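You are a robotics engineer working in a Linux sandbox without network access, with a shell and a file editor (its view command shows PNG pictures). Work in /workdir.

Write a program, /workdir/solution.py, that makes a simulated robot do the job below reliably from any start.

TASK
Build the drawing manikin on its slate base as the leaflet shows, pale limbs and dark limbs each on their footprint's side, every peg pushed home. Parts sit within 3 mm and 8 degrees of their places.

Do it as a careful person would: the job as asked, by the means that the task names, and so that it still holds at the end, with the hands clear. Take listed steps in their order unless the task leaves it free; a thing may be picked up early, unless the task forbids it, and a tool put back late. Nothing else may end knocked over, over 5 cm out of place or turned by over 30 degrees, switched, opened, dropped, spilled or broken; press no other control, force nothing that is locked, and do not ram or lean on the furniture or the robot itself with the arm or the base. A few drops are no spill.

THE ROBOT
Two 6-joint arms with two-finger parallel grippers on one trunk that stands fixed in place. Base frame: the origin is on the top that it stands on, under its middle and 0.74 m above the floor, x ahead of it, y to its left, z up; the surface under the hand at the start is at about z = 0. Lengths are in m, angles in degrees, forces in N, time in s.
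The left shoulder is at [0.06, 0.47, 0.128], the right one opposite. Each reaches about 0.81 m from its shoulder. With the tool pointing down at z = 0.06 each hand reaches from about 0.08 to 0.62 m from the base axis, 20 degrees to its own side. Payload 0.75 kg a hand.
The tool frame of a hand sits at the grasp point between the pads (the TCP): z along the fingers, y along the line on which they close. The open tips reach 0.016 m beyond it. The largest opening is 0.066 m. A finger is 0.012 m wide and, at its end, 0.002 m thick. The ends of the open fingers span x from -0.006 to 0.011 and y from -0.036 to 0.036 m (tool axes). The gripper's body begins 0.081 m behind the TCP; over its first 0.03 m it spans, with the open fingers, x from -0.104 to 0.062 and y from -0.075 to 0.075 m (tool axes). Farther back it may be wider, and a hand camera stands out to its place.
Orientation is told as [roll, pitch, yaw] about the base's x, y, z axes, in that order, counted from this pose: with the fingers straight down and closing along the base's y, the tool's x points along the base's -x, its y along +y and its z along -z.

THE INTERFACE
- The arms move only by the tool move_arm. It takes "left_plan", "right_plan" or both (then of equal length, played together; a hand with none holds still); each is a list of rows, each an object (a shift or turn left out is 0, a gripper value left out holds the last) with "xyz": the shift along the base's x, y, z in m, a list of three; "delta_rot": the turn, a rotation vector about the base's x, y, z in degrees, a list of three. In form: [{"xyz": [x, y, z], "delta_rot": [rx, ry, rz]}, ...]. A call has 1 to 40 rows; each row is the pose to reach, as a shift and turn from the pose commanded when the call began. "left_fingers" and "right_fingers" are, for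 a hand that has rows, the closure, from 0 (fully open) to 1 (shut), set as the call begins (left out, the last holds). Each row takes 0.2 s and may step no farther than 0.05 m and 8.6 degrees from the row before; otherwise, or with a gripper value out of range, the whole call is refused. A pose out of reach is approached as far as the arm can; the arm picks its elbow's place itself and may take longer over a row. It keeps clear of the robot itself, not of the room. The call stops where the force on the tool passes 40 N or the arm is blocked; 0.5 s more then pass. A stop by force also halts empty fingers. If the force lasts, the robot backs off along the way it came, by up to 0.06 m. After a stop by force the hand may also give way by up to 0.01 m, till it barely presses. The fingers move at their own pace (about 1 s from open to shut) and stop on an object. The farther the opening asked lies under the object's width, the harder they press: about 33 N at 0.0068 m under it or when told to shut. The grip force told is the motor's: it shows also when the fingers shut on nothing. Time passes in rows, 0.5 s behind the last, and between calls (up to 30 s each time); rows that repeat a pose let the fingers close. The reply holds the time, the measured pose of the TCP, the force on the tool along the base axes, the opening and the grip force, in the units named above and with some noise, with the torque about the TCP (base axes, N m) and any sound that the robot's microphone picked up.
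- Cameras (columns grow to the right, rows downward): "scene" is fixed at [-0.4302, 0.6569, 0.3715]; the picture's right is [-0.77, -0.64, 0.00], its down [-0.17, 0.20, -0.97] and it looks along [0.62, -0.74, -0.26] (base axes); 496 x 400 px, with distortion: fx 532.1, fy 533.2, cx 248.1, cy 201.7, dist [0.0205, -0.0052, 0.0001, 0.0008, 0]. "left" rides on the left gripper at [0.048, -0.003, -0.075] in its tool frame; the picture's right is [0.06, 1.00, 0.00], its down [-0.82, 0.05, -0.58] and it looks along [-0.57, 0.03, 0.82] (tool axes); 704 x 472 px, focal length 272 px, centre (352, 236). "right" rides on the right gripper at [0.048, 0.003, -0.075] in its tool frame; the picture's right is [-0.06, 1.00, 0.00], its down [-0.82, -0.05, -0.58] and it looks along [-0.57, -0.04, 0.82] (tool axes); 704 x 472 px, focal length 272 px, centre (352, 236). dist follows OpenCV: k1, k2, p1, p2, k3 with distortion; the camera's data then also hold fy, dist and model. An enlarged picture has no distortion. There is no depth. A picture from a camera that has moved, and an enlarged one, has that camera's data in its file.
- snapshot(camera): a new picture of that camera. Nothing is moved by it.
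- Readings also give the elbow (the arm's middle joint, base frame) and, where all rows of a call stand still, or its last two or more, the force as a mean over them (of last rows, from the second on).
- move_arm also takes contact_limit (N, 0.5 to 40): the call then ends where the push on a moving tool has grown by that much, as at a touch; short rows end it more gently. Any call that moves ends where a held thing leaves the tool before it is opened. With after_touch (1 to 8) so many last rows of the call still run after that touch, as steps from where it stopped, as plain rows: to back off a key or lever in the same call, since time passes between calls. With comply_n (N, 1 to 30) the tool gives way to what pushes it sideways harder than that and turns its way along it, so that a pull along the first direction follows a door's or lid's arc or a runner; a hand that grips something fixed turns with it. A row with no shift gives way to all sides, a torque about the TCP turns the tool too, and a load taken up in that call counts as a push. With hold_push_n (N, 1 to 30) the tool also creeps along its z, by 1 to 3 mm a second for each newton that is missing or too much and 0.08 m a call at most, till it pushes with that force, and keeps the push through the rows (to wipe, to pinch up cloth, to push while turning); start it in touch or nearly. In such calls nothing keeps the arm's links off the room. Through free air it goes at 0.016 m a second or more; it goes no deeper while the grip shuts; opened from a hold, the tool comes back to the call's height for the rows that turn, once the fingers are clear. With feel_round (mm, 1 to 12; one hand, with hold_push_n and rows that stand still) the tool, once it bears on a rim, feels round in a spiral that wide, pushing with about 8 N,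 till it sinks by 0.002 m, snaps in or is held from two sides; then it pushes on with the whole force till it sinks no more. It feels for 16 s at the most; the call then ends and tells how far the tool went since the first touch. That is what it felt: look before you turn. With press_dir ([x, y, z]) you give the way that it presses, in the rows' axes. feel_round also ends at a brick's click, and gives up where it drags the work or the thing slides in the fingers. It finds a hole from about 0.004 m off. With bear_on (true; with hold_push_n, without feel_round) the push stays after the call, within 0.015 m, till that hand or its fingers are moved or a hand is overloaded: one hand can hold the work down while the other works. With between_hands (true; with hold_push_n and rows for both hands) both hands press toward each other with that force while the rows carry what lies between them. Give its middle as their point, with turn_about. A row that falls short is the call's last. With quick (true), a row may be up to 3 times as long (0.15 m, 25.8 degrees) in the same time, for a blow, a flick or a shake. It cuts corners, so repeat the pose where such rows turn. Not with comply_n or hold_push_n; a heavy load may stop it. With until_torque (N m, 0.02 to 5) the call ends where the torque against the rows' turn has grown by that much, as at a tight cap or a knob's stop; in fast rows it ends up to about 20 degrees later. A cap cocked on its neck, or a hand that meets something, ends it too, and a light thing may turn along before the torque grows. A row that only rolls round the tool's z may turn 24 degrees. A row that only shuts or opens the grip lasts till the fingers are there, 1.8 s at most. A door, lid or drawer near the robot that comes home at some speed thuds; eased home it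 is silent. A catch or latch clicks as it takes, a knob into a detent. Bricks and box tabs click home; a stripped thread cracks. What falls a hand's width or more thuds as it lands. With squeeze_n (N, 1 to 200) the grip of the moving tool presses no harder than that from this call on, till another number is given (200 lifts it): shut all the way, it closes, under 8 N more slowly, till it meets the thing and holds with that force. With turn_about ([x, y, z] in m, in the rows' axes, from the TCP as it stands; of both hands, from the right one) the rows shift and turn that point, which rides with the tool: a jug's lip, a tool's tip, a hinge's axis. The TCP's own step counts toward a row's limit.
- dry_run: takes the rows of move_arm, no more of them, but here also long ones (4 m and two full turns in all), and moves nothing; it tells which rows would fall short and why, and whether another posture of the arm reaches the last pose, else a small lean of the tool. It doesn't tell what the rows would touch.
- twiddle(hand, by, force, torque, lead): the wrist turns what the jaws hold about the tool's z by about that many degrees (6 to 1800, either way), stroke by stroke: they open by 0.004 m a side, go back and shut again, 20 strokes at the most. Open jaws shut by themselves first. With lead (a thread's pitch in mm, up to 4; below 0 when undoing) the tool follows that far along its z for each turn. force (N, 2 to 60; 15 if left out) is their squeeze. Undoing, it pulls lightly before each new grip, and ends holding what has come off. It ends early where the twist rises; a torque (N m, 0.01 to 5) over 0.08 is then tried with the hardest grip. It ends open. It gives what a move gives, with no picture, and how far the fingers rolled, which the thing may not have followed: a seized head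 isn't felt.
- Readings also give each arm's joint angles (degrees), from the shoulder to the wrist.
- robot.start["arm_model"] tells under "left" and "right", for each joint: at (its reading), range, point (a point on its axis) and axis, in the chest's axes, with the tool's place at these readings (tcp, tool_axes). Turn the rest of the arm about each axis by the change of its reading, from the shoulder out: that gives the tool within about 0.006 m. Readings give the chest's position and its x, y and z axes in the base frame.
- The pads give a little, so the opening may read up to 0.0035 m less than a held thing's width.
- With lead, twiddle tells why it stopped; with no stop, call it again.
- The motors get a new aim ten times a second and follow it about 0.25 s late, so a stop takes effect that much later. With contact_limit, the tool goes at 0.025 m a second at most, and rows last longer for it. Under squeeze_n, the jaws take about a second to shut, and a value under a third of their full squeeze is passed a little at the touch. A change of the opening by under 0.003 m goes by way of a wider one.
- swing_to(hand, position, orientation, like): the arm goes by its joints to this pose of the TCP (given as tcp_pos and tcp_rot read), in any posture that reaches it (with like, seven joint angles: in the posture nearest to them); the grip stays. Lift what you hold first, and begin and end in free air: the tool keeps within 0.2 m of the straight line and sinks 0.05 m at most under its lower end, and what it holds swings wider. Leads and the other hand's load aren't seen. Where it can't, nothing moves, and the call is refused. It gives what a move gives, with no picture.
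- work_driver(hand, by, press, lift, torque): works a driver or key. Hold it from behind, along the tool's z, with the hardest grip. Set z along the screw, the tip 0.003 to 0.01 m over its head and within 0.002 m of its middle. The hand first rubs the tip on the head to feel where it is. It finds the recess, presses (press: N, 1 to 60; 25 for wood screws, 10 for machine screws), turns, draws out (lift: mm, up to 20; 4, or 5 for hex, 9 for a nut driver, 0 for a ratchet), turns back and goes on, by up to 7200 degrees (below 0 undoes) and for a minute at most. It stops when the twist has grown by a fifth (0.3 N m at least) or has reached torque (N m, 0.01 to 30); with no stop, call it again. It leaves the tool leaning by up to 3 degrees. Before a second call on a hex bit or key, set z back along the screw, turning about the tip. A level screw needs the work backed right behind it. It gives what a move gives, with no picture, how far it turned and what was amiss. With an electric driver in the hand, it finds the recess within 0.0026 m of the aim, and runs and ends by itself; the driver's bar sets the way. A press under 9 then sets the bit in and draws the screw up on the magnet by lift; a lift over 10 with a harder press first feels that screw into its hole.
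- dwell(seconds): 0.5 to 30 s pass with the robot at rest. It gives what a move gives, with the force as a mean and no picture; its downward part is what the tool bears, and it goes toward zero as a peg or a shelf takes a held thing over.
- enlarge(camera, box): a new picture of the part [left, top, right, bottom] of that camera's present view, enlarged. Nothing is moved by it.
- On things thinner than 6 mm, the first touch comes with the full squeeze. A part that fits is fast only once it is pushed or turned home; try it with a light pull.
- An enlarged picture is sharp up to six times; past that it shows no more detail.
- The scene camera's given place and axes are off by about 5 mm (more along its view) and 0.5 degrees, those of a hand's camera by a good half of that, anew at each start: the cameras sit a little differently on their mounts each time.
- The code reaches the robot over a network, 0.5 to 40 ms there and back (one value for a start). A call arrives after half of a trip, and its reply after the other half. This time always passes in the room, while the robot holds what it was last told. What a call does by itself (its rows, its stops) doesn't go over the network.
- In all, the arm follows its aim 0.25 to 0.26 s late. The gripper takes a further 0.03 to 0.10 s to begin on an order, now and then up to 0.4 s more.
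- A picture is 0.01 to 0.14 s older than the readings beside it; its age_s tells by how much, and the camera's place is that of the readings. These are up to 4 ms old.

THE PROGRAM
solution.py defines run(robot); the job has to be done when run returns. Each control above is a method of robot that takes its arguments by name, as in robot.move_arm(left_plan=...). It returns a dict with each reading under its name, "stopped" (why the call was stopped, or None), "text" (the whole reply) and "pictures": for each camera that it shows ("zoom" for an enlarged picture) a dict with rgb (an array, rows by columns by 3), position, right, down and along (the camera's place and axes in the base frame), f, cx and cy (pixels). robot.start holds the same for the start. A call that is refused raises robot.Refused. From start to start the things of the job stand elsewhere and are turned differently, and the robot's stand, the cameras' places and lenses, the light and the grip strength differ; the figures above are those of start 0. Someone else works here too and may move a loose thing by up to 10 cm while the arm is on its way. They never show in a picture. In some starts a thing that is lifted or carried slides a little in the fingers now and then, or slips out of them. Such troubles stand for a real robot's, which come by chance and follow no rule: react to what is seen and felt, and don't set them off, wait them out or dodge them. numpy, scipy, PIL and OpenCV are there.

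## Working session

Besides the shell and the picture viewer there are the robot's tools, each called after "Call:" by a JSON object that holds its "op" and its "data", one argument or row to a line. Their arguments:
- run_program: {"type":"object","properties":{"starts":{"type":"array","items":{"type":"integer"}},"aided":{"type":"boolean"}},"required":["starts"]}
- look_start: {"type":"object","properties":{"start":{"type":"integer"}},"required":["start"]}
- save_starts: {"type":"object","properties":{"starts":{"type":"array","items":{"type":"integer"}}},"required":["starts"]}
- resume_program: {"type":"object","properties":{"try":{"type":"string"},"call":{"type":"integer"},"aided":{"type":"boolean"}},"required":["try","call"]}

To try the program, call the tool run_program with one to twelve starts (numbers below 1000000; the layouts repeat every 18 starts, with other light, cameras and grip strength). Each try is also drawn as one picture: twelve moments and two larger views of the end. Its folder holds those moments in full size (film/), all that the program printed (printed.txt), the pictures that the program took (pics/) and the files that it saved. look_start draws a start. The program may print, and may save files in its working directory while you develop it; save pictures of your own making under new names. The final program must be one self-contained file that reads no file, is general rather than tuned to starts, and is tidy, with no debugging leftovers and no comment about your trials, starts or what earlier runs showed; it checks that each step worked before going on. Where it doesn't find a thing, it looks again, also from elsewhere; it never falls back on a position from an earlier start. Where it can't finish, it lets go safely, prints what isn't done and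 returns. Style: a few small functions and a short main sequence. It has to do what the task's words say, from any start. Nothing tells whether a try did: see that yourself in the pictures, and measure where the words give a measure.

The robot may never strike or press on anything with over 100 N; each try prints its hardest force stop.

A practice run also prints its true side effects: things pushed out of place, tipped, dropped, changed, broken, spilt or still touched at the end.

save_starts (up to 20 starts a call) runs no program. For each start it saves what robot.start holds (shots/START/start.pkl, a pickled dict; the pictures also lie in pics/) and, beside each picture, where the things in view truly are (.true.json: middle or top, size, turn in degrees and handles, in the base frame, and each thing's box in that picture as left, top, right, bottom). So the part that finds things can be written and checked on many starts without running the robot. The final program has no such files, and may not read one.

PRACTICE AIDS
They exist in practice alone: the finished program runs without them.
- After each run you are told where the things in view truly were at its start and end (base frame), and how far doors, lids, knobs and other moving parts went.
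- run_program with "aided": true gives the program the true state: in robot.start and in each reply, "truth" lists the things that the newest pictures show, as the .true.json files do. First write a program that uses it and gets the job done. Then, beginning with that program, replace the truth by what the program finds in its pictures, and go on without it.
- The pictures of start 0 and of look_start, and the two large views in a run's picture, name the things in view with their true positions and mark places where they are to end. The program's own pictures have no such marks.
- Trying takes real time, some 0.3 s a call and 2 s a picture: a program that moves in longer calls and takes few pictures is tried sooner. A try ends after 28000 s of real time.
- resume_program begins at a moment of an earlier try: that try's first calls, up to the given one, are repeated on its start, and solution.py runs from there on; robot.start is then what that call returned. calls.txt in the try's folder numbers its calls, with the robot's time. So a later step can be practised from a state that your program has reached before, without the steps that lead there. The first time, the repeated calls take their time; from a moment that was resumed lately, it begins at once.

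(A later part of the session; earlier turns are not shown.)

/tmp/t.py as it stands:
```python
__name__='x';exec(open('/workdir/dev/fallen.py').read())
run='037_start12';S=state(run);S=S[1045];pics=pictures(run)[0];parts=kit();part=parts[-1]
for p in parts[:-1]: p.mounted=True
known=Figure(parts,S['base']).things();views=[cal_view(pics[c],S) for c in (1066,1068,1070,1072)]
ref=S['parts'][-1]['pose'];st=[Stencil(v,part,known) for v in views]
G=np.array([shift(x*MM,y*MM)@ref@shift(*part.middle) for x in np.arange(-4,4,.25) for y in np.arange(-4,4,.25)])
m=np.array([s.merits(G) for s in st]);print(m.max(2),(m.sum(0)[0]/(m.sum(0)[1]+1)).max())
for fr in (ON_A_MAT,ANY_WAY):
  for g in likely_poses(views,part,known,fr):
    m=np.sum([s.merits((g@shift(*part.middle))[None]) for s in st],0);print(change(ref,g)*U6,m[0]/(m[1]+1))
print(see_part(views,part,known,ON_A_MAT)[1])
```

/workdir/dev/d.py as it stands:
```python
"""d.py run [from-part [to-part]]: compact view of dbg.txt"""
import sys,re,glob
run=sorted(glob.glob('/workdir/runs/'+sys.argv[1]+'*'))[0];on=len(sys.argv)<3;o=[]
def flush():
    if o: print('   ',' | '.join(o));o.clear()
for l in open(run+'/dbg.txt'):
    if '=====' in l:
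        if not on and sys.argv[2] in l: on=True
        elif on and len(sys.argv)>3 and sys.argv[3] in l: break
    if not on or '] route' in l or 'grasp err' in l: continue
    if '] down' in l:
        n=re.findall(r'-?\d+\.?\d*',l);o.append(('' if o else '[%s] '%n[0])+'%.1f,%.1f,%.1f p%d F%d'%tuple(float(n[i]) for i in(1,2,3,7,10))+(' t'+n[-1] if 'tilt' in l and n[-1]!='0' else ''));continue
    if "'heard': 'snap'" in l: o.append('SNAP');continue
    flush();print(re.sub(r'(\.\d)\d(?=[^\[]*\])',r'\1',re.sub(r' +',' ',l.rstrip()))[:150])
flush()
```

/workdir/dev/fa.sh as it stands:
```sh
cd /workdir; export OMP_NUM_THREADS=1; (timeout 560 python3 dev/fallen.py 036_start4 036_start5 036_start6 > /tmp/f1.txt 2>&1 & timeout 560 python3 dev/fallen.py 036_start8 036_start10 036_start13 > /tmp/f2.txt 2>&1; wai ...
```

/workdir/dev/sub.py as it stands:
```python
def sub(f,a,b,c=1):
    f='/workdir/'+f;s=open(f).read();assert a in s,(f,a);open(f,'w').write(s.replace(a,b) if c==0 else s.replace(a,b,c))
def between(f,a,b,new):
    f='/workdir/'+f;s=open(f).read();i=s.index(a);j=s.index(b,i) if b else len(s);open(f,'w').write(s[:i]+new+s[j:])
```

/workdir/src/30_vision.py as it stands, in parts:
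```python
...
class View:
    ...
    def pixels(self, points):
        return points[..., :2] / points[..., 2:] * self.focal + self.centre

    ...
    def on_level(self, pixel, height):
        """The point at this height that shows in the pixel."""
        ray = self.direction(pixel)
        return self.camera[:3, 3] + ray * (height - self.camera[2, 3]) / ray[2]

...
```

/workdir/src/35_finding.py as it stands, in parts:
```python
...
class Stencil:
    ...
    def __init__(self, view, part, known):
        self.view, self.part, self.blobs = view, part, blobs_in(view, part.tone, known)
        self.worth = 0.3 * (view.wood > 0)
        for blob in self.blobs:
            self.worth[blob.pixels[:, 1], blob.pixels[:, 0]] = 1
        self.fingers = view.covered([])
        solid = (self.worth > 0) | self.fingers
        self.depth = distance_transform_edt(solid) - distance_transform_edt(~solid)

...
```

```bash
cd /workdir && python3 - <<'E'
exec(open('dev/sub.py').read())
sub('src/35_finding.py','''        for blob in self.blobs:
            self.worth[blob.pixels[:, 1], blob.pixels[:, 0]] = 1
''','''        for blob in self.blobs:
            away = np.linalg.norm(view.on_level(blob.centre, 0.03) - view.camera[:3, 3])
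            largest = np.prod(np.sort(np.ptp(part.cloud, axis=0))[1:] * view.focal / away)
            self.worth[blob.pixels[:, 1], blob.pixels[:, 0]] = np.clip(1.2 * largest / blob.area, 0.3, 1)
''')
E
python3 /tmp/t.py; bash dev/fa.sh
```

```text
[[0.51 1.  ]
 [0.   0.  ]
 [0.47 1.  ]
 [0.63 1.  ]] 0.38620063955186196
[-0.71 -0.59  0.45 -0.02 -0.06 -5.26] [0.4]
[313.16 154.99   0.45  -0.    -0.06  29.76] [0.35]
[ 313.08  154.46    0.45   -0.09    0.02 -170.02] [0.33]
[ 309.03  153.15    0.45   -0.08    0.   -145.7 ] [0.32]
[   0.5     2.38    0.45   -0.09    0.03 -177.68] [0.31]
[308.28 148.17   0.45  -0.01  -0.06  23.79] [0.27]
[ -2.67  -3.04  35.3    6.27 170.09  11.68] [0.48]
[  0.24 -16.9    6.6  -12.61 101.1  138.8 ] [0.47]
[305.87 129.48  25.74 -17.85 -87.69 -88.11] [0.47]
[  1.35 -18.89  10.98 -23.33 120.57 117.92] [0.46]
[ 292.5   156.73   34.58   53.51 -127.93  107.27] [0.46]
[ 297.64  160.4    30.31   57.52 -127.69  104.27] [0.45]
[ -0.67 -18.01  12.12 -70.64  -6.89 -12.12] [0.45]
[301.24 125.39  29.76 -78.95  10.36  68.07] [0.45]
0.8063026085057583
82
6_start4 dark hand [72, 74, 76] belief 0.71 lean 0 true 0 [ 2.5 -0.5 -1.1] 3s 
6_start4 dark shin [299, 301, 303] belief 0.79 lean 0 true 0 [ 3.4 -1.7 -1.1] 4s 
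6_start5 pale forearm [144, 146, 148] belief 0.68 lean 92 true 92 [-3.8  1.  -0.4] 4s 
6_start5 dark foot [316, 318, 320] belief 0.71 lean 98 true 99 [-6.6  0.8 -0.3] 4s 
6_start6 head [95, 97, 99] belief 0.93 lean 0 true 0 [-33.1  11.1   0.5] 1s BAD
_start13 dark thigh [250, 252, 254] belief 0.79 lean 85 true 85 [ 6.2 -1.8  0. ] 2s 
```

```bash
cd /workdir && python3 dev/d.py 037_start12 "pale upper arm" "dark upper arm" | grep -v seen | head -40; python3 dev/ov.py 037_start12 3 .7 667 669 670 682
```

```text
[601] ===== pale upper arm 601
[601] costs [ 5.2 12.3 inf inf]
[603] grip left 25.00 [-80.6 -7.0 144.6 -0.2 17.4 0.4] [-73.5 15.6 56.2 -0.9 83.2 2.3 ]
[605] locate [ 0.3 0.8 -0.7 -0.0 0.0 0.1] 0.89 0.99 vs truth [ 3.8 1.8 -1.3 0.1 -0. 0.3] tilt 0
[608] locate [ 0.2 0.4 0.6 -0.0 -0. 0.1] 0.92 0.99 vs truth [ 4.1 2.2 -0.6 0. -0. 0.4] tilt 0
[610] width 22.50 24.00
[613] NOTE move_arm {'heard': 'thud'}
[615] TROUBLE injected drop
[622] check [ 0.2 0.1 -0.2 0.0 0.1 -0.3] 0.79 0.87 TRUE [ 0. 0. 0.8 -1. ] tilt 0 pp(0.0,-0.0,0.1,-0.3) pc(-0.3,0.0,-0.0,-0.0)
[622] ===== pale upper arm 622
[630] fallen pale upper arm 0.90 0.14 vs truth [ 2.9 0.5 1.1 0.1 -0. -0.2] tilt 0
[636] examined pale upper arm 0.91 0.13 vs truth [ 5.2 1. -2.4 0.1 -0.1 -0.2] tilt 0
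[636] costs [ 8.9 9.5 16.3 16.6]
[638] grip left 25.00 [-77.5 -6.9 145.0 -18.1 18.4 29.7] [-73.3 15.4 56.3 -1.1 83.3 2.5]
[640] locate [-1.4 0.2 0.8 -0.0 0. 0.0] 0.90 0.99 vs truth [ 3.8 1.3 -1.5 0.1 -0.1 -0.1] tilt 0
[643] locate [ 0.3 0.6 0.6 0.0 -0. 0.0] 0.91 0.99 vs truth [ 4.1 1.9 -0.9 0.1 -0.1 -0.1] tilt 0
[646] width 22.50 24.00
[650] figure [ 1. -0.1 2.1 0.1 0.0 -0.3] 0.88 pp(0.0,-0.1,0.1,-0.5)
[650] held [-0. -0.0 -0.5 -0.0 0.1 -0.2] 0.88
[652] figure [ 0.1 0.0 -0.1 0.1 0.0 0.2] 0.75 pp(-0.0,-0.1,0.2,-0.4)
[652] held [-0.0 -0.0 -0.2 0.1 -0.1 -0.0] 0.86
    [653] 0.1,0.2,21.9 p0 F-9 | -0.8,-0.2,17.6 p0 F10 | 0.2,0.5,15.7 p0 F10 | 0.3,-0.0,14.7 p0 F10 | 0.1,-0.0,14.6 p0 F10 | 0.2,0.3,14.2 p0 F11 | -0.3,0.1,14.1 p1 F0 | -0.3,-0.1,14.1 p2 F0 | 0.1,0.6,14.0 p2 F1 | 0.1,0.6,14.1 p2 F0
[662] MISSED TRUE [ 0.8 1.2 15.1 -1. ] tilt 1
[665] figure [ 0.0 -0.5 0.4 -0.0 -0.0 -0.0] 0.88 pp(0.0,-0.1,0.1,-0.5)
[665] held [ 0.2 0. -0.0 0.1 0.5 -0.1] 0.89
[667] figure [ 0.0 -0.4 -0.7 0.2 0.1 0.0] 0.81 pp(-0.0,-0.1,0.3,-0.4)
[667] held [-0.2 -0.0 -0.0 0.3 -0.6 0.0] 0.88
    [668] 0.7,0.5,22.1 p0 F-7 | -0.7,-0.2,19.7 p0 F11 | 0.6,-0.3,17.6 p0 F11 | 0.5,0.1,16.8 p0 F11 | -0.7,-0.1,15.5 p0 F12 | -0.3,0.1,15.4 p0 F10 | -0.6,0.1,15.3 p0 F14 | -0.5,0.2,15.4 p1 F-5 | -0.8,0.5,15.3 p2 F10 | -0.4,0.8,15.2 p2 F0 t1 | 0.2,0.3,13.7 p2 F-2 t2 | 0.6,-0.2,13.7 p2 F8 t1
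[679] MISSED TRUE [ 5. 1.1 21.1 -1. ] tilt 15
[682] figure [ 0.0 1.1 1.3 -0.3 -0.2 -0.5] 0.88 pp(0.0,-0.1,0.0,-0.9)
[682] held [-0.1 0.1 0.0 -0.1 0.4 -0.4] 0.31
[682] held [-0.9 0.2 1.4 -2.1 20.5 -3.0] 0.29
[682] TROUBLE the pale upper arm does not show in the hand
[683] put left 0.00 [-97.5 7.4 126.1 34.7 36.0 -78.1] [79.3 97.4 9. ]
    [686] -1.2,-0.8,16.0 p0 F3 | -0.5,-1.2,15.3 p0 F4 | 0.7,0.8,13.4 p0 F3 | -0.5,-2.0,12.6 p0 F2 | 0.1,-0.1,11.1 p0 F-2 | -0.7,0.2,8.8 p0 F4 | 0.1,0.2,5.8 p0 F5 | -0.3,0.9,2.9 p0 F4 | 0.3,-1.5,1.9 p0 F7 | -0.1,-0.7,1.1 p0 F9 | -0.8,-0.4,0.3 p0 F7 | -0.7,-0.9,-0.1 p0 F8 | -0.7,-0.8,-0.1 p0 F7 | -0.6,-0.8,-0.1 p1 F9 | -0.6,-0.7,-0.1 p1 F9 | -0.6,-0.7,-0.2 p1 F11
[711] examined pale upper arm 0.94 0.17 vs truth [ 5.4 2. -0.4 0. 0.2 0.4] tilt 0
[715] check [ 0.2 0.1 -0.2 -0. 0.1 -0.7] 0.79 0.89 TRUE [ 0. 0. 0.8 -1. ] tilt 0 pp(0.0,-0.0,0.2,-0.7) pc(-0.3,0.0,-0.0,-0.1)
[715] ===== pale upper arm 715
[715] costs [1.9 2.3 3.2 4.7]
[717] grip left 30.00 [-99.8 7.1 128.6 45.5 34.4 -90.3] [-73.1 10.8 64.6 -1.6 74.7 3.2]
```

```bash
cd /workdir && ls && wc -l src/* && cat mk.sh && cat dev/feas.py && cat src/60_planning.py
```

```text
bak
dev
mk.sh
mont.py
pics
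rs.sh
runs
shots
solution.py
src
start0
  133 src/10_geometry.py
   91 src/20_shapes.py
   87 src/25_kit.py
  232 src/30_vision.py
  194 src/35_finding.py
  158 src/40_arm.py
   94 src/50_calibration.py
  246 src/60_planning.py
  183 src/70_bench.py
  387 src/80_job.py
 1805 total
#!/bin/bash
# ./mk.sh [extra files]: development build with logging hook
cd /workdir; cat src/*.py "$@" dev/hook.py > solution.py; python3 -c "import solution"
__name__='x';exec(open('/workdir/dev/fallen.py').read())
def within_reach(g,l): return True
class A:
    def __init__(s,side): s.side=side
def bench_for(S,name,frame):
    b=Bench.__new__(Bench);b.arms=[A(s) for s in SIDES];b.parts=kit();b.figure=Figure(b.parts,S['base']);before=True
    for p,d in zip(b.parts,S['parts']):
        p.first_pose=d['pose']
        if p.name==name: before=False;part=p;p.pose=frame
        elif before: p.mounted=True
        else: p.pose=d['pose']
    return b,part
if len(sys.argv)>1:
  for run in sys.argv[1:]:
    S=state(run);S=S[min(S)]
    for name,(calls,frame,known) in pickle.load(open('/tmp/fallen_%s.pkl'%run,'rb')).items():
        if lean_of(frame)<.2: continue
        b,part=bench_for(S,name,frame);ob=b.obstacles(but=part);txt='';t0=time.time()
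        for arm in b.arms_for(frame):
            g=righting_grips(arm,part,frame,ob);txt+=' R -' if not g else ' R %.0f(%.0f w%.0f)'%(lean_of(resting(g[0],frame))/DEG,180-lean_of(g[0].held)/DEG,g[0].width*1e3)
            if g:
                for i,r in enumerate(rests_for(b,g[0],frame)):
                    if leads_on(b,part,r): txt+=' rest#%d %s'%(i,np.round(r[:3,3]*1e3));break
                else: txt+=' norest'
                break
        print(run[-7:],name,np.round(frame[:2,3]*1000),'axis %.0f'%(np.arctan2(frame[1,2],frame[0,2])/DEG),txt,'%.0fs'%(time.time()-t0),flush=True)
# ---------------------------------------------------------------- keeping clear

def box(x, y, z):
    return MM * np.array([(a, b, c) for a in x for b in y for c in z], float)


def post(x, y, radius, height, lean=0.0):
    levels = np.arange(0, height + 1, 20)
    return loft(levels, radius, x=x + lean * levels, y=y, section=ROUND[::2])


GRIPPER_BODY = [box((-108, 64), (-76, 76), (-125, -81)), box((28, 70), (-24, 24), (-95, -64)),
                box((-45, 45), (-45, 45), (-240, -125))]
# The robot's own pole and shoulders, and the slope beyond which the leaflet may stand.
FIXTURES = np.vstack([post(0, 0, 52, 80), post(0, 0, 28, 500, -0.2),
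                      post(60, 470, 98, 40), post(60, 470, 65, 160),
                      post(60, -470, 98, 40), post(60, -470, 65, 160),
                      [(0.325 + 0.55 * z, y, z) for z in np.arange(0, 0.25, 0.03)
                       for y in np.arange(-0.33, 0.3, 0.03)]])
OVER_PARTS = 0.118  # things are carried above this height


def scatter(pieces):
    """Points on and in the pieces of a shape, to stand for it as an obstacle."""
    random, points = np.random.default_rng(0), []
    for cloud, _ in pieces:
        count = int(np.ptp(cloud, axis=0).sum() / (2 * MM))
        ends = cloud[random.integers(len(cloud), size=(2, count))]
        points += [ends[0], ends[0] + random.random((count, 1)) * (ends[1] - ends[0])]
    return np.vstack(points)


class Solid:
    """Convex pieces that ride on the tool, each wrapped in a few planes."""

    NORMALS = np.array([n / np.linalg.norm(n) for n in box(*[(-1, 0, 1)] * 3) if n.any()])

    def __init__(self, clouds):
        self.corners = np.vstack(clouds)
        self.pieces = []
        for cloud in clouds:
            normals = self.NORMALS
            if len(cloud) < 8:
                normals = np.vstack([normals, ConvexHull(cloud).equations[:, :3]])
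            self.pieces.append((normals.T, (cloud @ normals.T).max(0)))

    def clearance(self, tool, points, far=30 * MM):
        local = apply(inverse(tool), points)
        local = local[((local > self.corners.min(0) - far) & (local < self.corners.max(0) + far)).all(1)]
        return min((local @ normals - bounds).max(1).min(initial=far)
                   for normals, bounds in self.pieces)

    def lowest(self, tool):
        return (self.corners @ tool[2, :3]).min() + tool[2, 3]


def hand_solid(opening, load=()):
    return Solid(GRIPPER_BODY + [cloud for cloud, _ in finger_pieces(opening)] + list(load))


def strain(q):
    """How awkward a posture is; infinite if it is beyond the arm."""
    room = np.minimum(q - JOINT_RANGE[0], JOINT_RANGE[1] - q) / DEG
    if room.min() < 0 or wrist_radius(q) < 0.06:
        return np.inf
    tight = np.append(1 - room / 20, 2 - wrist_radius(q) / 0.06)
    return 3 * (np.maximum(tight, 0) ** 2).sum() + (q[3] / (40 * DEG)) ** 2 + (q[5] / (120 * DEG)) ** 2


def joint_path(side, postures):
    """Poses of the tool, a row apart, as the joints pass evenly through some postures."""
    for a, b in zip(postures, postures[1:]):
        rates = np.array([jacobian(side, q) @ (b - a) for q in (a, (a + b) / 2, b)])
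        count = int((np.linalg.norm(rates.reshape(3, 2, 3), axis=2) / (30 * MM, 7 * DEG)).max()) + 1
        yield from (forward(side, q) for q in np.linspace(a, b, count + 1)[1:])


def forearm_clear(side, q, obstacles):
    """Whether the forearm keeps away from what stands taller than the robot's shoulders."""
    local = apply(inverse(elbow(side, q)), obstacles[obstacles[:, 2] > 0.165])
    local[:, 0] -= np.clip(local[:, 0], 0, FOREARM)
    return np.linalg.norm(local, axis=1).min() > 55 * MM


def route(side, start, goal, solid, obstacles):
    """A path through free air, as direct as can be found."""
    at_ends = min(solid.clearance(end, obstacles) for end in (start, goal)) - 2 * MM
    floor = min(OVER_PARTS, solid.lowest(start), solid.lowest(goal)) - 4 * MM
    a, b = joints_for(side, start), joints_for(side, goal)
    random = np.random.default_rng(0)
    for margin, spread in product((22 * MM, 10 * MM), np.linspace(0, 0.8, 600)):
        vias = np.linspace(a, b, 4)[1:3] + spread * random.normal(size=(2, 6)) * (1, 1, 1, 0, 0.5, 0)
        if all(strain(q) < np.inf for q in vias) and all(
                solid.lowest(tool) > floor and solid.clearance(tool, obstacles) > min(margin, at_ends)
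                and forearm_clear(side, joints_for(side, tool), obstacles)
                for tool in joint_path(side, [a, *vias, b])):
            dbg('route',spread,min(margin, at_ends)*1000,floor*1000)
            return list(joint_path(side, [a, *vias, b]))
    raise Trouble(f"the {side} arm finds no free way")


def pass_cost(side, tools, solid, obstacles, roomy=18 * MM):
    """How awkward and how tight it is to pass through some poses."""
    postures = [joints_for(side, tool) for tool in tools]
    cost = max(strain(q) for q in postures)
    if cost == np.inf or not all(forearm_clear(side, q, obstacles) for q in postures):
        return np.inf
    path = [tools[0]] + [p for a, b in zip(tools, tools[1:]) for p in straight(a, b)]
    clearance = min(solid.clearance(tool, obstacles, roomy) for tool in path)
    return np.inf if clearance < roomy - 15 * MM else cost + 6 * (1 - clearance / roomy) ** 2


def cheapest_first(options):
    """From pairs of a cost and an option, the options that can be had at all."""
    return [option for cost, option in sorted(options, key=lambda pair: pair[0]) if cost < np.inf]


# ---------------------------------------------------------------- choosing a grip

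ACROSS_Y = [turn(z=angle) for angle in (0, np.pi)]
ACROSS_X = [turn(z=angle) for angle in (np.pi / 2, -np.pi / 2)]
ROUND_Z = [turn(z=angle * DEG) for angle in range(0, 360, 10)]
ROUND_X = [turn(x=angle * DEG) @ way for angle in range(0, 360, 5) for way in ACROSS_Y]
# Where each kind can be held: the point (x, z), its width there and how far the finger tips pass
# the point, all in mm, and the ways in which they can close. Parts are fitted by their first hold.
HOLDS = {"foot": [(0, 20.5, 17, 4.5, ROUND_Z), (0, 32, 6, 3, ROUND_Z)],
         "shin": [(0, 43, 22, 10, ROUND_Z), (0, 26, 20, 4, ROUND_Z), (0, 67.5, 18.5, 4, ROUND_Z)],
         "thigh": [(0, 45, 27.5, 10, ROUND_Z), (0, 27, 26, 4, ROUND_Z), (0, 70.5, 22, 4, ROUND_Z)],
         "pelvis": [(0, 14, 35.5, 7, ACROSS_Y), (0, 41, 31, 6, ROUND_Z)],
         "chest": [(0, 36, 38, 8, ACROSS_Y), (0, 49, 56.5, 6, ACROSS_X), (0, 68, 6, 4, ROUND_Z)],
         "neck": [(0, 10, 18, 4, ROUND_Z), (0, 25, 6, 3, ROUND_Z)],
         "head": [(0, 28, 32, 8, ROUND_Z)],
         "upper arm": [(0, 9.5, 24, 4.5, ACROSS_Y), (25, 9, 18, 3, ROUND_X), (54, 23, 6, 3, ACROSS_X)],
         "forearm": [(0, 16, 17.5, 8, ROUND_Z), (0, 30, 15.5, 4, ROUND_Z), (0, 51, 15, 4, ROUND_Z)],
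         "hand": [(0, 16, 13, 5, ACROSS_Y), (2.4, 20, 26.5, 3, ACROSS_X)]}
LEAST_BITE = 2.5
FINGER_TIP = MM * np.array([3.5, 0, 16.3])


class Grip:
    """A way to hold a part: which arm, and how the part then sits in its tool's frame."""

    def __init__(self, arm, part, hold, way, tilt, bite, seating=np.eye(4)):
        x, z, width = MM * np.array(hold[:3])
        self.arm, self.part, self.seating = arm, part, seating
        self.pinch = shift(*FINGER_TIP) @ shift(z=-bite * MM)
        self.held = self.pinch @ inverse(shift(x, 0, z) @ way @ turn(y=np.pi - tilt))
        self.width, self.opening = width, min(OPEN, width + (9 if bite < 4 else 16) * MM)

    def load(self):
        return [apply(self.held, cloud) for cloud in self.part.coarse]

    def closed_on(self, frame):
        """Notes how a part that was in this pose sits between the shut fingers."""
        point = apply(inverse(self.held), self.pinch[:3, 3])
        held = inverse(self.arm.pose) @ frame
        self.held = shift(y=-apply(held, point)[1]) @ held

    def taking(self, lies=None):
        """The tool's poses at the loose part, just off its pin, and over all other parts."""
        lies = self.part.pose if lies is None else lies
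        at = lies @ inverse(self.held)
        lean = np.clip(np.pi - lean_of(at) - 15 * DEG, 0, 40 * DEG)
        outward = -at[:2, 2] / max(np.linalg.norm(at[:2, 2]), 1e-6)
        rise = max(OVER_PARTS - 16 * MM - apply(lies, self.part.cloud)[:, 2].min(), 0.02)
        off = shift(z=16 * MM) @ at
        return at, off, shift(*outward * np.tan(lean) * rise, rise) @ off

    def repeats(self, lies):
        """How often the part has been tried already with the hand standing much like this."""
        at = lies @ inverse(self.held)
        return sum((np.abs(change(tried, at)) < 12 * MM_DEG).all() for tried in self.part.taken_at)

    def placing(self, seat):
        """The tool's poses with the part home, just over its peg, and standing off."""
        at = seat @ self.seating @ inverse(self.held)
        over = shift(z=self.part.peg_length + 10 * MM) @ at
        return at, over, shift(z=15 * MM) @ over @ shift(0, 25 * MM * SIDES[self.arm.side], -25 * MM)


def fitting_grips(arm, part, seat, obstacles):
    """For each way and tilt in which a part can be held at its seat: the cost, both, and its turn."""
    hold = HOLDS[part.kind][0]
    beside_seat = obstacles[np.linalg.norm(obstacles - seat[:3, 3], axis=1) > 35 * MM]
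    liked = (10 if part.kind == "foot" else 28) * DEG
    hand = hand_solid(Grip(arm, part, hold, np.eye(4), 0, hold[3]).opening)
    for way, tilt in product(hold[4][:1 if part.round else None], np.arange(0, 75, 5) * DEG):
        grips = [Grip(arm, part, hold, way, tilt, hold[3], twist) for twist in part.alike()]
        costs = [pass_cost(arm.side, grip.placing(seat), hand, beside_seat) for grip in grips]
        if min(costs) < np.inf:
            cost = 2 * min(costs) + ((tilt - liked) / (15 * DEG)) ** 2
            yield cost, way, tilt, grips[np.argmin(costs)].seating


def grips_for(arm, part, lies, seat, obstacles):
    """The grips with which an arm can both take a standing part and fit it, the easiest first."""
    hold, options = HOLDS[part.kind][0], []
    for cost, way, tilt, seating in fitting_grips(arm, part, seat, obstacles):
        for bite in (hold[3], LEAST_BITE):
            grips = [Grip(arm, part, hold, twist @ way, tilt, bite, seating @ twist.T)
                     for twist in part.alike()]
            hand, laden = (hand_solid(grips[0].opening, load) for load in ((), grips[0].load()))
            for grip in grips if hand.lowest(grips[0].taking(lies)[0]) > lies[2, 3] + MM else ():
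                about_face = not part.round and grip.seating[0, 0] < 0
                options.append((cost + pass_cost(arm.side, grip.taking(lies), laden, obstacles)
                                + 5 * about_face + 8 * (bite < hold[3]) + 5 * grip.repeats(lies), grip))
    dbg('costs',np.sort([c for c,g in options])[:4])
    return cheapest_first(options)


def resting(grip, frame):
    """The held part at height zero: as upright as the hand allows, if that is of use, else as it lay."""
    hand, part = hand_solid(grip.opening), grip.part
    upward = Rotation.align_vectors([0, 0, 1], frame[:3, 2])[0].as_rotvec()
    for share in np.linspace(1, 0, 25):
        turned = turn(*share * upward) @ pose(frame[:3, :3])
        sole = apply(turned, part.cloud)[:, 2].min()
        lowest = hand.lowest(turned @ inverse(grip.held)) - MM
        if sole - lowest < 8 * MM * part.steady and (part.stands(turned) or part.kind == "upper arm"):
            break
    return shift(z=-min(sole, lowest)) @ turned


def righting_grips(arm, part, lies, obstacles):
    """The grips for a part that lies any way; those that stand it up best come first."""
    ground, options = apply(lies, part.cloud)[:, 2].min(), []
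    own = apply(lies, np.vstack([part.cloud, scatter(part.pieces)]))
    for hold, bite in ((hold, bite) for hold in HOLDS[part.kind] for bite in {hold[3], 4, LEAST_BITE}):
        sample = Grip(arm, part, hold, np.eye(4), 0, bite)
        hands = [hand_solid(sample.opening), hand_solid(sample.width + 3 * MM)]
        for way, tilt in product(hold[4], np.arange(-30, 180, 4) * DEG):
            slant = abs((lies @ way)[2, 1])
            if slant > (0.65 if hold[4] is ROUND_X else 0.25):
                continue
            grip = Grip(arm, part, hold, way, tilt, bite)
            at = lies @ inverse(grip.held)
            if hands[0].lowest(at) > ground and all(hand.clearance(at, own) > 0 for hand in hands):
                cost = pass_cost(arm.side, grip.taking(lies), hands[0], obstacles, 16 * MM)
                if cost < np.inf:
                    rest = resting(grip, lies)
                    cost += lean_of(rest) / (2 * DEG) + apply(rest, part.cloud)[:, 2].min() / MM
                    cost += 8 * (rest @ inverse(grip.held))[2, 2] + 10 * slant**2 + 10 / bite + 40 / hold[2]
                    options.append((cost + 5 * grip.repeats(lies), grip))
    return cheapest_first(options)
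```

```bash
cd /workdir && cat src/80_job.py
```

```text
# ---------------------------------------------------------------- taking and putting down

def look_at_part(bench, arm, part, doubt, earlier=()):
    """Takes a close look at a loose part and notes its pose; gives the view."""
    view, others = arm.look(apply(part.pose, part.cloud), 28), bench.things(but=part)
    tipping = 0.2 if lean_of(part.pose) < 8 * DEG else 2
    spread = (doubt, doubt, 2.5, tipping, tipping, doubt)
    frame, share = fit_thing([view], part.pieces, part.pose, spread, 60, others)
    dbg('locate',change(part.pose,frame)*U6,share,agreement([view],part,frame,others),chk(arm,part,frame))
    if share * agreement([view], part, frame, others) < 0.3:
        part.pose = None
        raise Trouble(f"the {part.name} is not where it was")
    if earlier and part.apart(frame, part.pose) < 3 * MM:
        frame = fit_thing([*earlier, view], part.pieces, frame, spread, 20, others)[0]
    part.pose = frame
    return view


def within_reach(grip, lies):
    """Whether the robot's own body lets the hand get at a part in this pose."""
    if abs(grip.arm.width - grip.opening) > 2 * MM and not grip.arm.holds:
        grip.arm.grip(grip.opening)
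    at, off, over = grip.taking(lies)
    return grip.arm.reaches([over, off, at, at @ shift(z=3 * MM)])


def take(bench, grip):
    """Picks a part up and lifts it clear of the others."""
    arm, part = grip.arm, grip.part
    dbg('grip',arm.side,180-lean_of(grip.held)/DEG,joints_for(arm.side,grip.taking()[0])/DEG,joints_for(arm.side,grip.placing(bench.figure.seat(part))[0])/DEG)
    bench.travel(arm, grip.taking()[2], opening=OPEN)
    view = look_at_part(bench, arm, part, 5)
    bench.grip, arm.adrift = grip, True
    part.taken_at.append(grip.taking()[0])
    arm.grip(grip.opening)
    arm.go(grip.taking()[1], step=12 * MM)
    look_at_part(bench, arm, part, 2, [view])
    lies, part.pose = part.pose, None
    arm.go(grip.taking(lies)[0], step=5 * MM)
    arm.settle()
    dbg('grasp err',change(arm.goal,arm.pose)*U6)
    arm.grip(0)
    dbg('width',arm.width*1000,grip.width*1000)
    if not (arm.holds and -5 * MM < arm.width - grip.width < 2 * MM):
        arm.grip(grip.opening)
        raise Trouble(f"the fingers did not close on the {part.name} as they should")
    grip.closed_on(lies)
    at, off, over = grip.taking(arm.pose @ grip.held)
    arm.play(straight(at, off, 4 * MM) + straight(off, over, 15 * MM))


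def rests_for(bench, grip, frame):
    """Poses on the mats in which a part, now in this pose, can be put down with a grip."""
    arm, part = grip.arm, grip.part
    rest = resting(grip, frame)
    rest = shift(*-apply(rest, part.middle)[:2]) @ rest
    laden, obstacles = hand_solid(grip.opening, grip.load()), bench.obstacles(but=part)
    spots, options = bench.free_spots(arm, part), []
    for yaw in np.arange(0, 360, 15) * DEG:
        rests = [shift(*spot, MAT_TOP) @ turn(z=yaw) @ rest for spot in spots]
        costs = [pass_cost(arm.side, grip.taking(lies), laden, obstacles, 22 * MM) for lies in rests]
        options += [(costs[i], rests[i]) for i in np.argsort(costs)[:2]]
    return (rest for rest in cheapest_first(options) if within_reach(grip, rest))


def put_down(bench, grip, rest):
    """Sets the held part down gently, and takes the hand away."""
    arm = grip.arm
    at, off, over = grip.taking(rest)
    dbg('put',arm.side,lean_of(rest)/DEG,joints_for(arm.side,at)/DEG,rest[:3,3]*1000)
    bench.travel(arm, over, grip.load())
    arm.go(off, step=12 * MM)
    descend(grip, rest, -2 * MM, 1)
    arm.relax()
    arm.grip(grip.opening)
    arm.go(off, over, step=10 * MM)
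    bench.grip, grip.part.pose, arm.adrift = None, rest, True


def fitting_grip(bench, part, lies):
    """The best grip that takes a part from this pose to its peg, or None."""
    if lean_of(lies) > 8 * DEG:
        return None
    grips = grips_for(bench.arms_for(lies)[0], part, lies, bench.figure.seat(part),
                      bench.obstacles(but=part))
    return next((grip for grip in grips if within_reach(grip, lies)), None)


def leads_on(bench, part, rest):
    """Whether a part that is put down like this can next be fitted, or at least be stood up."""
    if part.stands(rest):
        return fitting_grip(bench, part, levelled(rest, MAT_TOP)) is not None
    if lean_of(rest) < lean_of(part.pose) - 30 * DEG:
        return True
    grips = righting_grips(bench.arms_for(rest)[0], part, rest, bench.obstacles(but=part))
    return any(part.stands(resting(grip, rest)) for grip in grips[:1])


def stand_up(bench, part):
    """Moves a part that has fallen, or stands awkwardly, to a better pose on a free spot of a mat."""
    for arm in bench.arms_for(part.pose):
        grips = righting_grips(arm, part, part.pose, bench.obstacles(but=part))
        for grip in islice((grip for grip in grips[:60] if within_reach(grip, part.pose)), 0, 12, 4):
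            for rest in rests_for(bench, grip, part.pose):
                if leads_on(bench, part, rest):
                    take(bench, grip)
                    put_down(bench, grip, rest)
                    bench.examine(part, rest)
                    return
    part.pose = None
    raise Trouble(f"no grip reaches the {part.name}")


def fetch(bench, part):
    """Finds a part and takes it up so that it can be fitted; gives the grip."""
    for _ in range(5):
        if part.pose is None:
            bench.search(part)
        grip = fitting_grip(bench, part, part.pose)
        if grip is not None:
            take(bench, grip)
            return grip
        stand_up(bench, part)
    raise Trouble(f"the {part.name} does not stay standing")


# ---------------------------------------------------------------- setting a part on its peg

def view_of_seat(bench, grip):
    """A close view of the held part and its peg."""
    arm, part = grip.arm, grip.part
    lower = apply(arm.pose @ grip.held, part.cloud[part.cloud[:, 2] < 45 * MM])
    view = arm.look(np.vstack([lower, apply(bench.figure.seat(part), loft([-35, 0], 18))]))
    view.riders.append((part.pieces, inverse(arm.mount) @ grip.held))
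    return view


def look_at_seat(bench, grip, earlier=()):
    """Notes how the figure stands and how the part sits in the hand; gives the view."""
    arm, part, view = grip.arm, grip.part, view_of_seat(bench, grip)
    figure = bench.figure.fitted([*earlier, view], part)
    dbg('figure',change(bench.figure.seat(part),figure.seat(part))*U6,figure.shows([*earlier, view], part.carrier),plays(figure))
    if figure.shows([*earlier, view], part.carrier) < 0.45:
        raise Trouble(f"the peg for the {part.name} is not where it was")
    bench.figure = figure
    view.riders.pop()
    for spread, reach in ((0.6, 0.4, 0.6, 1.2, 1.5, 1.2), 24), ((5, 1, 5, 6, 15, 8), 100):
        frame, share = fit_thing([view], part.pieces, arm.pose @ grip.held, spread, reach,
                                 figure.things(), arm.pose @ grip.pinch)
        dbg('held',change(np.eye(4),inverse(grip.pinch)@inverse(arm.pose)@frame@inverse(grip.held)@grip.pinch)*U6,share)
        if share > 0.55:
            grip.held = inverse(arm.pose) @ frame
            view.riders.append((part.pieces, inverse(arm.mount) @ grip.held))
            return view
    raise Trouble(f"the {part.name} does not show in the hand")


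def descend(grip, seat, floor, most, steer=True):
    """Lowers the part to a height over its seat, pushing with so many N at most; true if it got there."""
    arm, push, waited = grip.arm, 0.0, 0
    arm.snapped = False
    height = change(seat, arm.pose @ grip.held)[2]
    while height > floor and waited < 3 and not arm.snapped:
        moves = jacobian(arm.side, arm.joints + arm.offset, grip.held)
        drop = np.clip(abs(height - grip.part.peg_length) / 2, 1.5 * MM, 3.5 * MM)
        arm.play([shift(z=max(height - drop, floor - MM)) @ seat @ inverse(grip.held)],
                 lead=arm.urge - push * moves[2] / STIFFNESS)
        miss = change(seat, arm.pose @ grip.held)
        dbg('down',miss*U6,push,arm.reply[arm.side+'_contact_force'],trunk())
        if height - miss[2] < 0.5 * MM:
            push, waited = min(push + 0.5 + most / 10, most), waited + (push >= most)
        elif height - miss[2] > drop + MM:
            push /= 2
        height = miss[2]
        if steer:
            arm.urge = arm.urge - 0.4 * np.linalg.solve(moves, miss * (1, 1, 0, 1, 1, 1))
    grip.part.snapped |= arm.snapped
    return height <= floor or arm.snapped


def peg_is_in(bench, grip):
    """An arm of the figure gives way under a part that has missed its peg: the trunk tips."""
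    arm, part, seat = grip.arm, grip.part, bench.figure.seat(grip.part)
    if part.kind not in OUTBOARD_KINDS:
        return True
    view = view_of_seat(bench, grip)
    now = bench.figure.fitted([view], part, doubt=0.5, tipping=1.5)
    sunk, height = -change(seat, now.seat(part))[2], change(seat, arm.pose @ grip.held)[2]
    dbg('sunk',sunk*1000,height*1000,now.shows([view], part.carrier),trunk())
    return now.shows([view], part.carrier) > 0.45 and sunk < (part.peg_length - height) / 2


def set_on_peg(bench, grip):
    """Carries a part to the figure and lowers it till the peg is in its socket."""
    arm, part = grip.arm, grip.part
    bench.figure = Figure(bench.parts, levelled(bench.figure.base, 0))
    bench.travel(arm, grip.placing(bench.figure.seat(part))[2], grip.load())
    outward = np.sign(part.place[0, 3] or -SIDES[arm.side])
    # An outboard peg swings outward under a touch, so a socket had better wait for it there.
    for aside in np.array([0, 0.9, -0.8, 0, 1.6, -1.4]) + 0.9 * (part.kind in OUTBOARD_KINDS):
        view = look_at_seat(bench, grip)
        arm.go(grip.placing(bench.figure.seat(part))[1], step=10 * MM)
        look_at_seat(bench, grip, [view])
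        seat = bench.figure.seat(part) @ shift(outward * aside * MM)
        arrived = descend(grip, seat @ grip.seating, part.peg_length - 3.7 * MM,
                          2 if part.kind in PLAY else 4)
        if arrived and peg_is_in(bench, grip):
            part.mounted = True
            return
        dbg('MISSED',final(arm,part))
        lifted = shift(z=grip.placing(seat)[1][2, 3] - arm.pose[2, 3]) @ arm.pose
        arm.play(straight(arm.pose, lifted, 3 * MM))
        arm.go(grip.placing(seat)[2], step=10 * MM)
    raise Trouble(f"the {part.name} does not find its peg")


def push_home(bench, grip):
    """Pushes a part that is on its peg all the way down; an arm of the figure is drawn straight."""
    part, seat = grip.part, bench.figure.seat(grip.part)
    if part.kind not in PLAY:
        if not part.snapped:
            descend(grip, seat @ grip.seating, -4 * MM, 14, steer=False)
    else:
        place = bench.figure.base @ part.place
        x, y, z = apply(inverse(place), seat[:3, 3])
        seat = place @ shift(x, y - np.clip(y, -2 * MM, 2 * MM), z)
        floor = 0.6 * MM if part.kind in OUTBOARD_KINDS else -0.7 * MM
        descend(grip, seat @ grip.seating, floor, 1.5, steer=part.kind != "pelvis")
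    grip.arm.relax()


def let_go(bench, grip):
    """Opens the fingers and backs away into free air."""
    arm = grip.arm
    arm.grip(grip.opening)
    back = shift(z=10 * MM) @ arm.pose @ shift(z=-60 * MM)
    arm.go(back, shift(z=max(20 * MM, OVER_PARTS + 20 * MM - back[2, 3])) @ back, step=12 * MM)
    bench.grip = None


# ---------------------------------------------------------------- checking and mending

def look_at_figure(bench, part):
    """Looks aslant at the base and at a part's place, and notes how the figure stands."""
    base = levelled(bench.figure.base, 0)
    place = base @ part.place
    for arm in bench.arms_for(base @ shift(20 * part.place[0, 3])):
        along = np.degrees(yaw_of(base) - bearing(arm.side, place[:3, 3]))
        swerves = (along + 90) % 180 - 90 + np.array([-40, 40])
        if bench.face(arm, (base + place)[:3, 3] / 2, 0.26 + 0.42 * place[2, 3], swerves, 30):
            bench.figure = bench.figure.refound(arm.look())
            top = apply(bench.figure.seat(part), np.vstack([part.cloud, loft([-35], 18)]))
            views = [arm.look(np.vstack([top, apply(bench.figure.base, BASE_PIECES[0][0])]), 8),
                     arm.look(top, 8)]
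            bench.figure = bench.figure.fitted(views, part, 3, 1)
            return views
    raise Trouble("neither hand gets a view of the figure")


def sits_well(bench, part, leeway):
    """Whether a part is seen in its place; what a new grip can mend is held to closer limits."""
    views = look_at_figure(bench, part)
    off = inverse(bench.figure.base @ part.place) @ bench.figure.pose(part)
    dbg('check',change(shift(*part.middle),off@shift(*part.middle))*U6,bench.figure.shows(views,None),bench.figure.shows(views,part),final(None,part),plays(bench.figure))
    if bench.figure.shows(views, part) < 0.35:
        for other in bench.parts:
            if other.rests_on(part):
                other.mounted = other.snapped = other.home = False
        raise Trouble(f"the {part.name} has come off")
    angle = lean_of(off) if part.round else np.linalg.norm(change(np.eye(4), off)[3:])
    aside, gap = apply(off, part.middle) - part.middle, bench.figure.play[part][2]
    mendable = max(abs(aside[1]) / (2.1 * MM), angle / (7 * DEG), gap / (1.6 * MM))
    return np.linalg.norm(aside) < 3 * MM and mendable < leeway


def reseat(bench, part):
    """Takes hold of a mounted part again, turns it to its place and pushes it home."""
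    hold, options = HOLDS[part.kind][0], []
    for arm in bench.arms:
        options += [(cost, Grip(arm, part, hold, way, tilt, hold[3], seating)) for cost, way, tilt, seating
                    in fitting_grips(arm, part, bench.figure.pose(part), bench.obstacles(but=part))]
    if not options:
        raise Trouble(f"no grip reaches the mounted {part.name}")
    grip = cheapest_first(options)[0]
    arm, back = grip.arm, shift(z=-55 * MM)
    bench.travel(arm, grip.placing(bench.figure.pose(part))[0] @ back, opening=OPEN)
    view = arm.look(apply(bench.figure.pose(part), np.vstack([part.cloud, loft([-35], 18)])))
    seen = bench.figure.fitted([view], part, 3, 1)
    bench.figure.base = shift(*change(bench.figure.pose(part), seen.pose(part))[:3]) @ bench.figure.base
    at = grip.placing(bench.figure.pose(part))[0]
    bench.grip = grip
    arm.go(at @ back, at, step=8 * MM, opening=grip.opening)
    arm.settle(0.8 * MM)
    arm.grip(0)
    grip.closed_on(bench.figure.pose(part) @ grip.seating)
    goal = grip.placing(bench.figure.base @ part.place)[0]
    arm.go(shift(z=max(arm.pose[2, 3] - goal[2, 3], 0)) @ goal)
    arm.settle(0.8 * MM)
    push_home(bench, grip)
    let_go(bench, grip)


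def make_sure(bench, part):
    """Looks whether a mounted part is home, and seats it again till it is."""
    passed, part.home = part.home, False
    for tries, leeway in enumerate((0.95 if passed else 0.75, 0.8, 0.9, 1.0)):
        if tries:
            dbg('RESEAT')
            reseat(bench, part)
        pushed = passed or part.snapped or part.kind in PLAY or tries > 1
        if sits_well(bench, part, leeway) and pushed:
            part.home = True
            return
    raise Trouble(f"the {part.name} does not stay in its place")


def free_hand(bench):
    """Puts down or lets go of whatever the hand was at work with."""
    grip = bench.grip
    if grip is not None and grip.arm.holds and not grip.part.mounted:
        rest = next(rests_for(bench, grip, grip.arm.pose @ grip.held), None)
        if rest is None:
            raise Trouble(f"there is no room to put the {grip.part.name} down")
        put_down(bench, grip, rest)
        bench.examine(grip.part, rest)
    elif grip is not None:
        let_go(bench, grip)


# ---------------------------------------------------------------- the job

def get_ready(bench):
    """Measures the arms and looks over the mats; after a trouble, looks how the figure stands."""
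    if bench.figure is None:
        bench.figure = Figure(bench.parts, calibrate(bench.arms))
        bench.survey(bench.arms[::-1], NEAR_VIEWS)
        return
    if resumed(): return #dbg
    free_hand(bench)
    for part in bench.undone()[:1]:
        if part.carrier is None:
            look_at_figure(bench, part)
        else:
            make_sure(bench, part.carrier)


def build(bench):
    for part in bench.undone():
        dbg('=====',part.name,keep(bench))
        if not part.mounted:
            grip = fetch(bench, part)
            set_on_peg(bench, grip)
            push_home(bench, grip)
            let_go(bench, grip)
        make_sure(bench, part)
    for part in bench.parts[:-1]:
        if part.kind in ("head", "hand"):
            make_sure(bench, part)


def withdraw(bench):
    free_hand(bench)
    for arm in bench.arms:
        bench.park(arm)


def persist(robot, bench, *steps):
    """Takes the steps in their order and begins anew after a trouble, a few times for each part."""
    troubles = []
    while troubles.count(len(bench.undone())) < 6:
        try:
            for step in steps:
                step(bench)
            return
        except (Trouble, robot.Refused) as trouble:
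            print(trouble)
            dbg('TROUBLE',trouble)
            troubles.append(len(bench.undone()))


def run(robot):
    bench = Bench(robot)
    persist(robot, bench, get_ready, build)
    persist(robot, bench, withdraw)
    if bench.undone():
        print("Not in place:", ", ".join(part.name for part in bench.undone()))
    dbg('END',ending(robot,bench))
```

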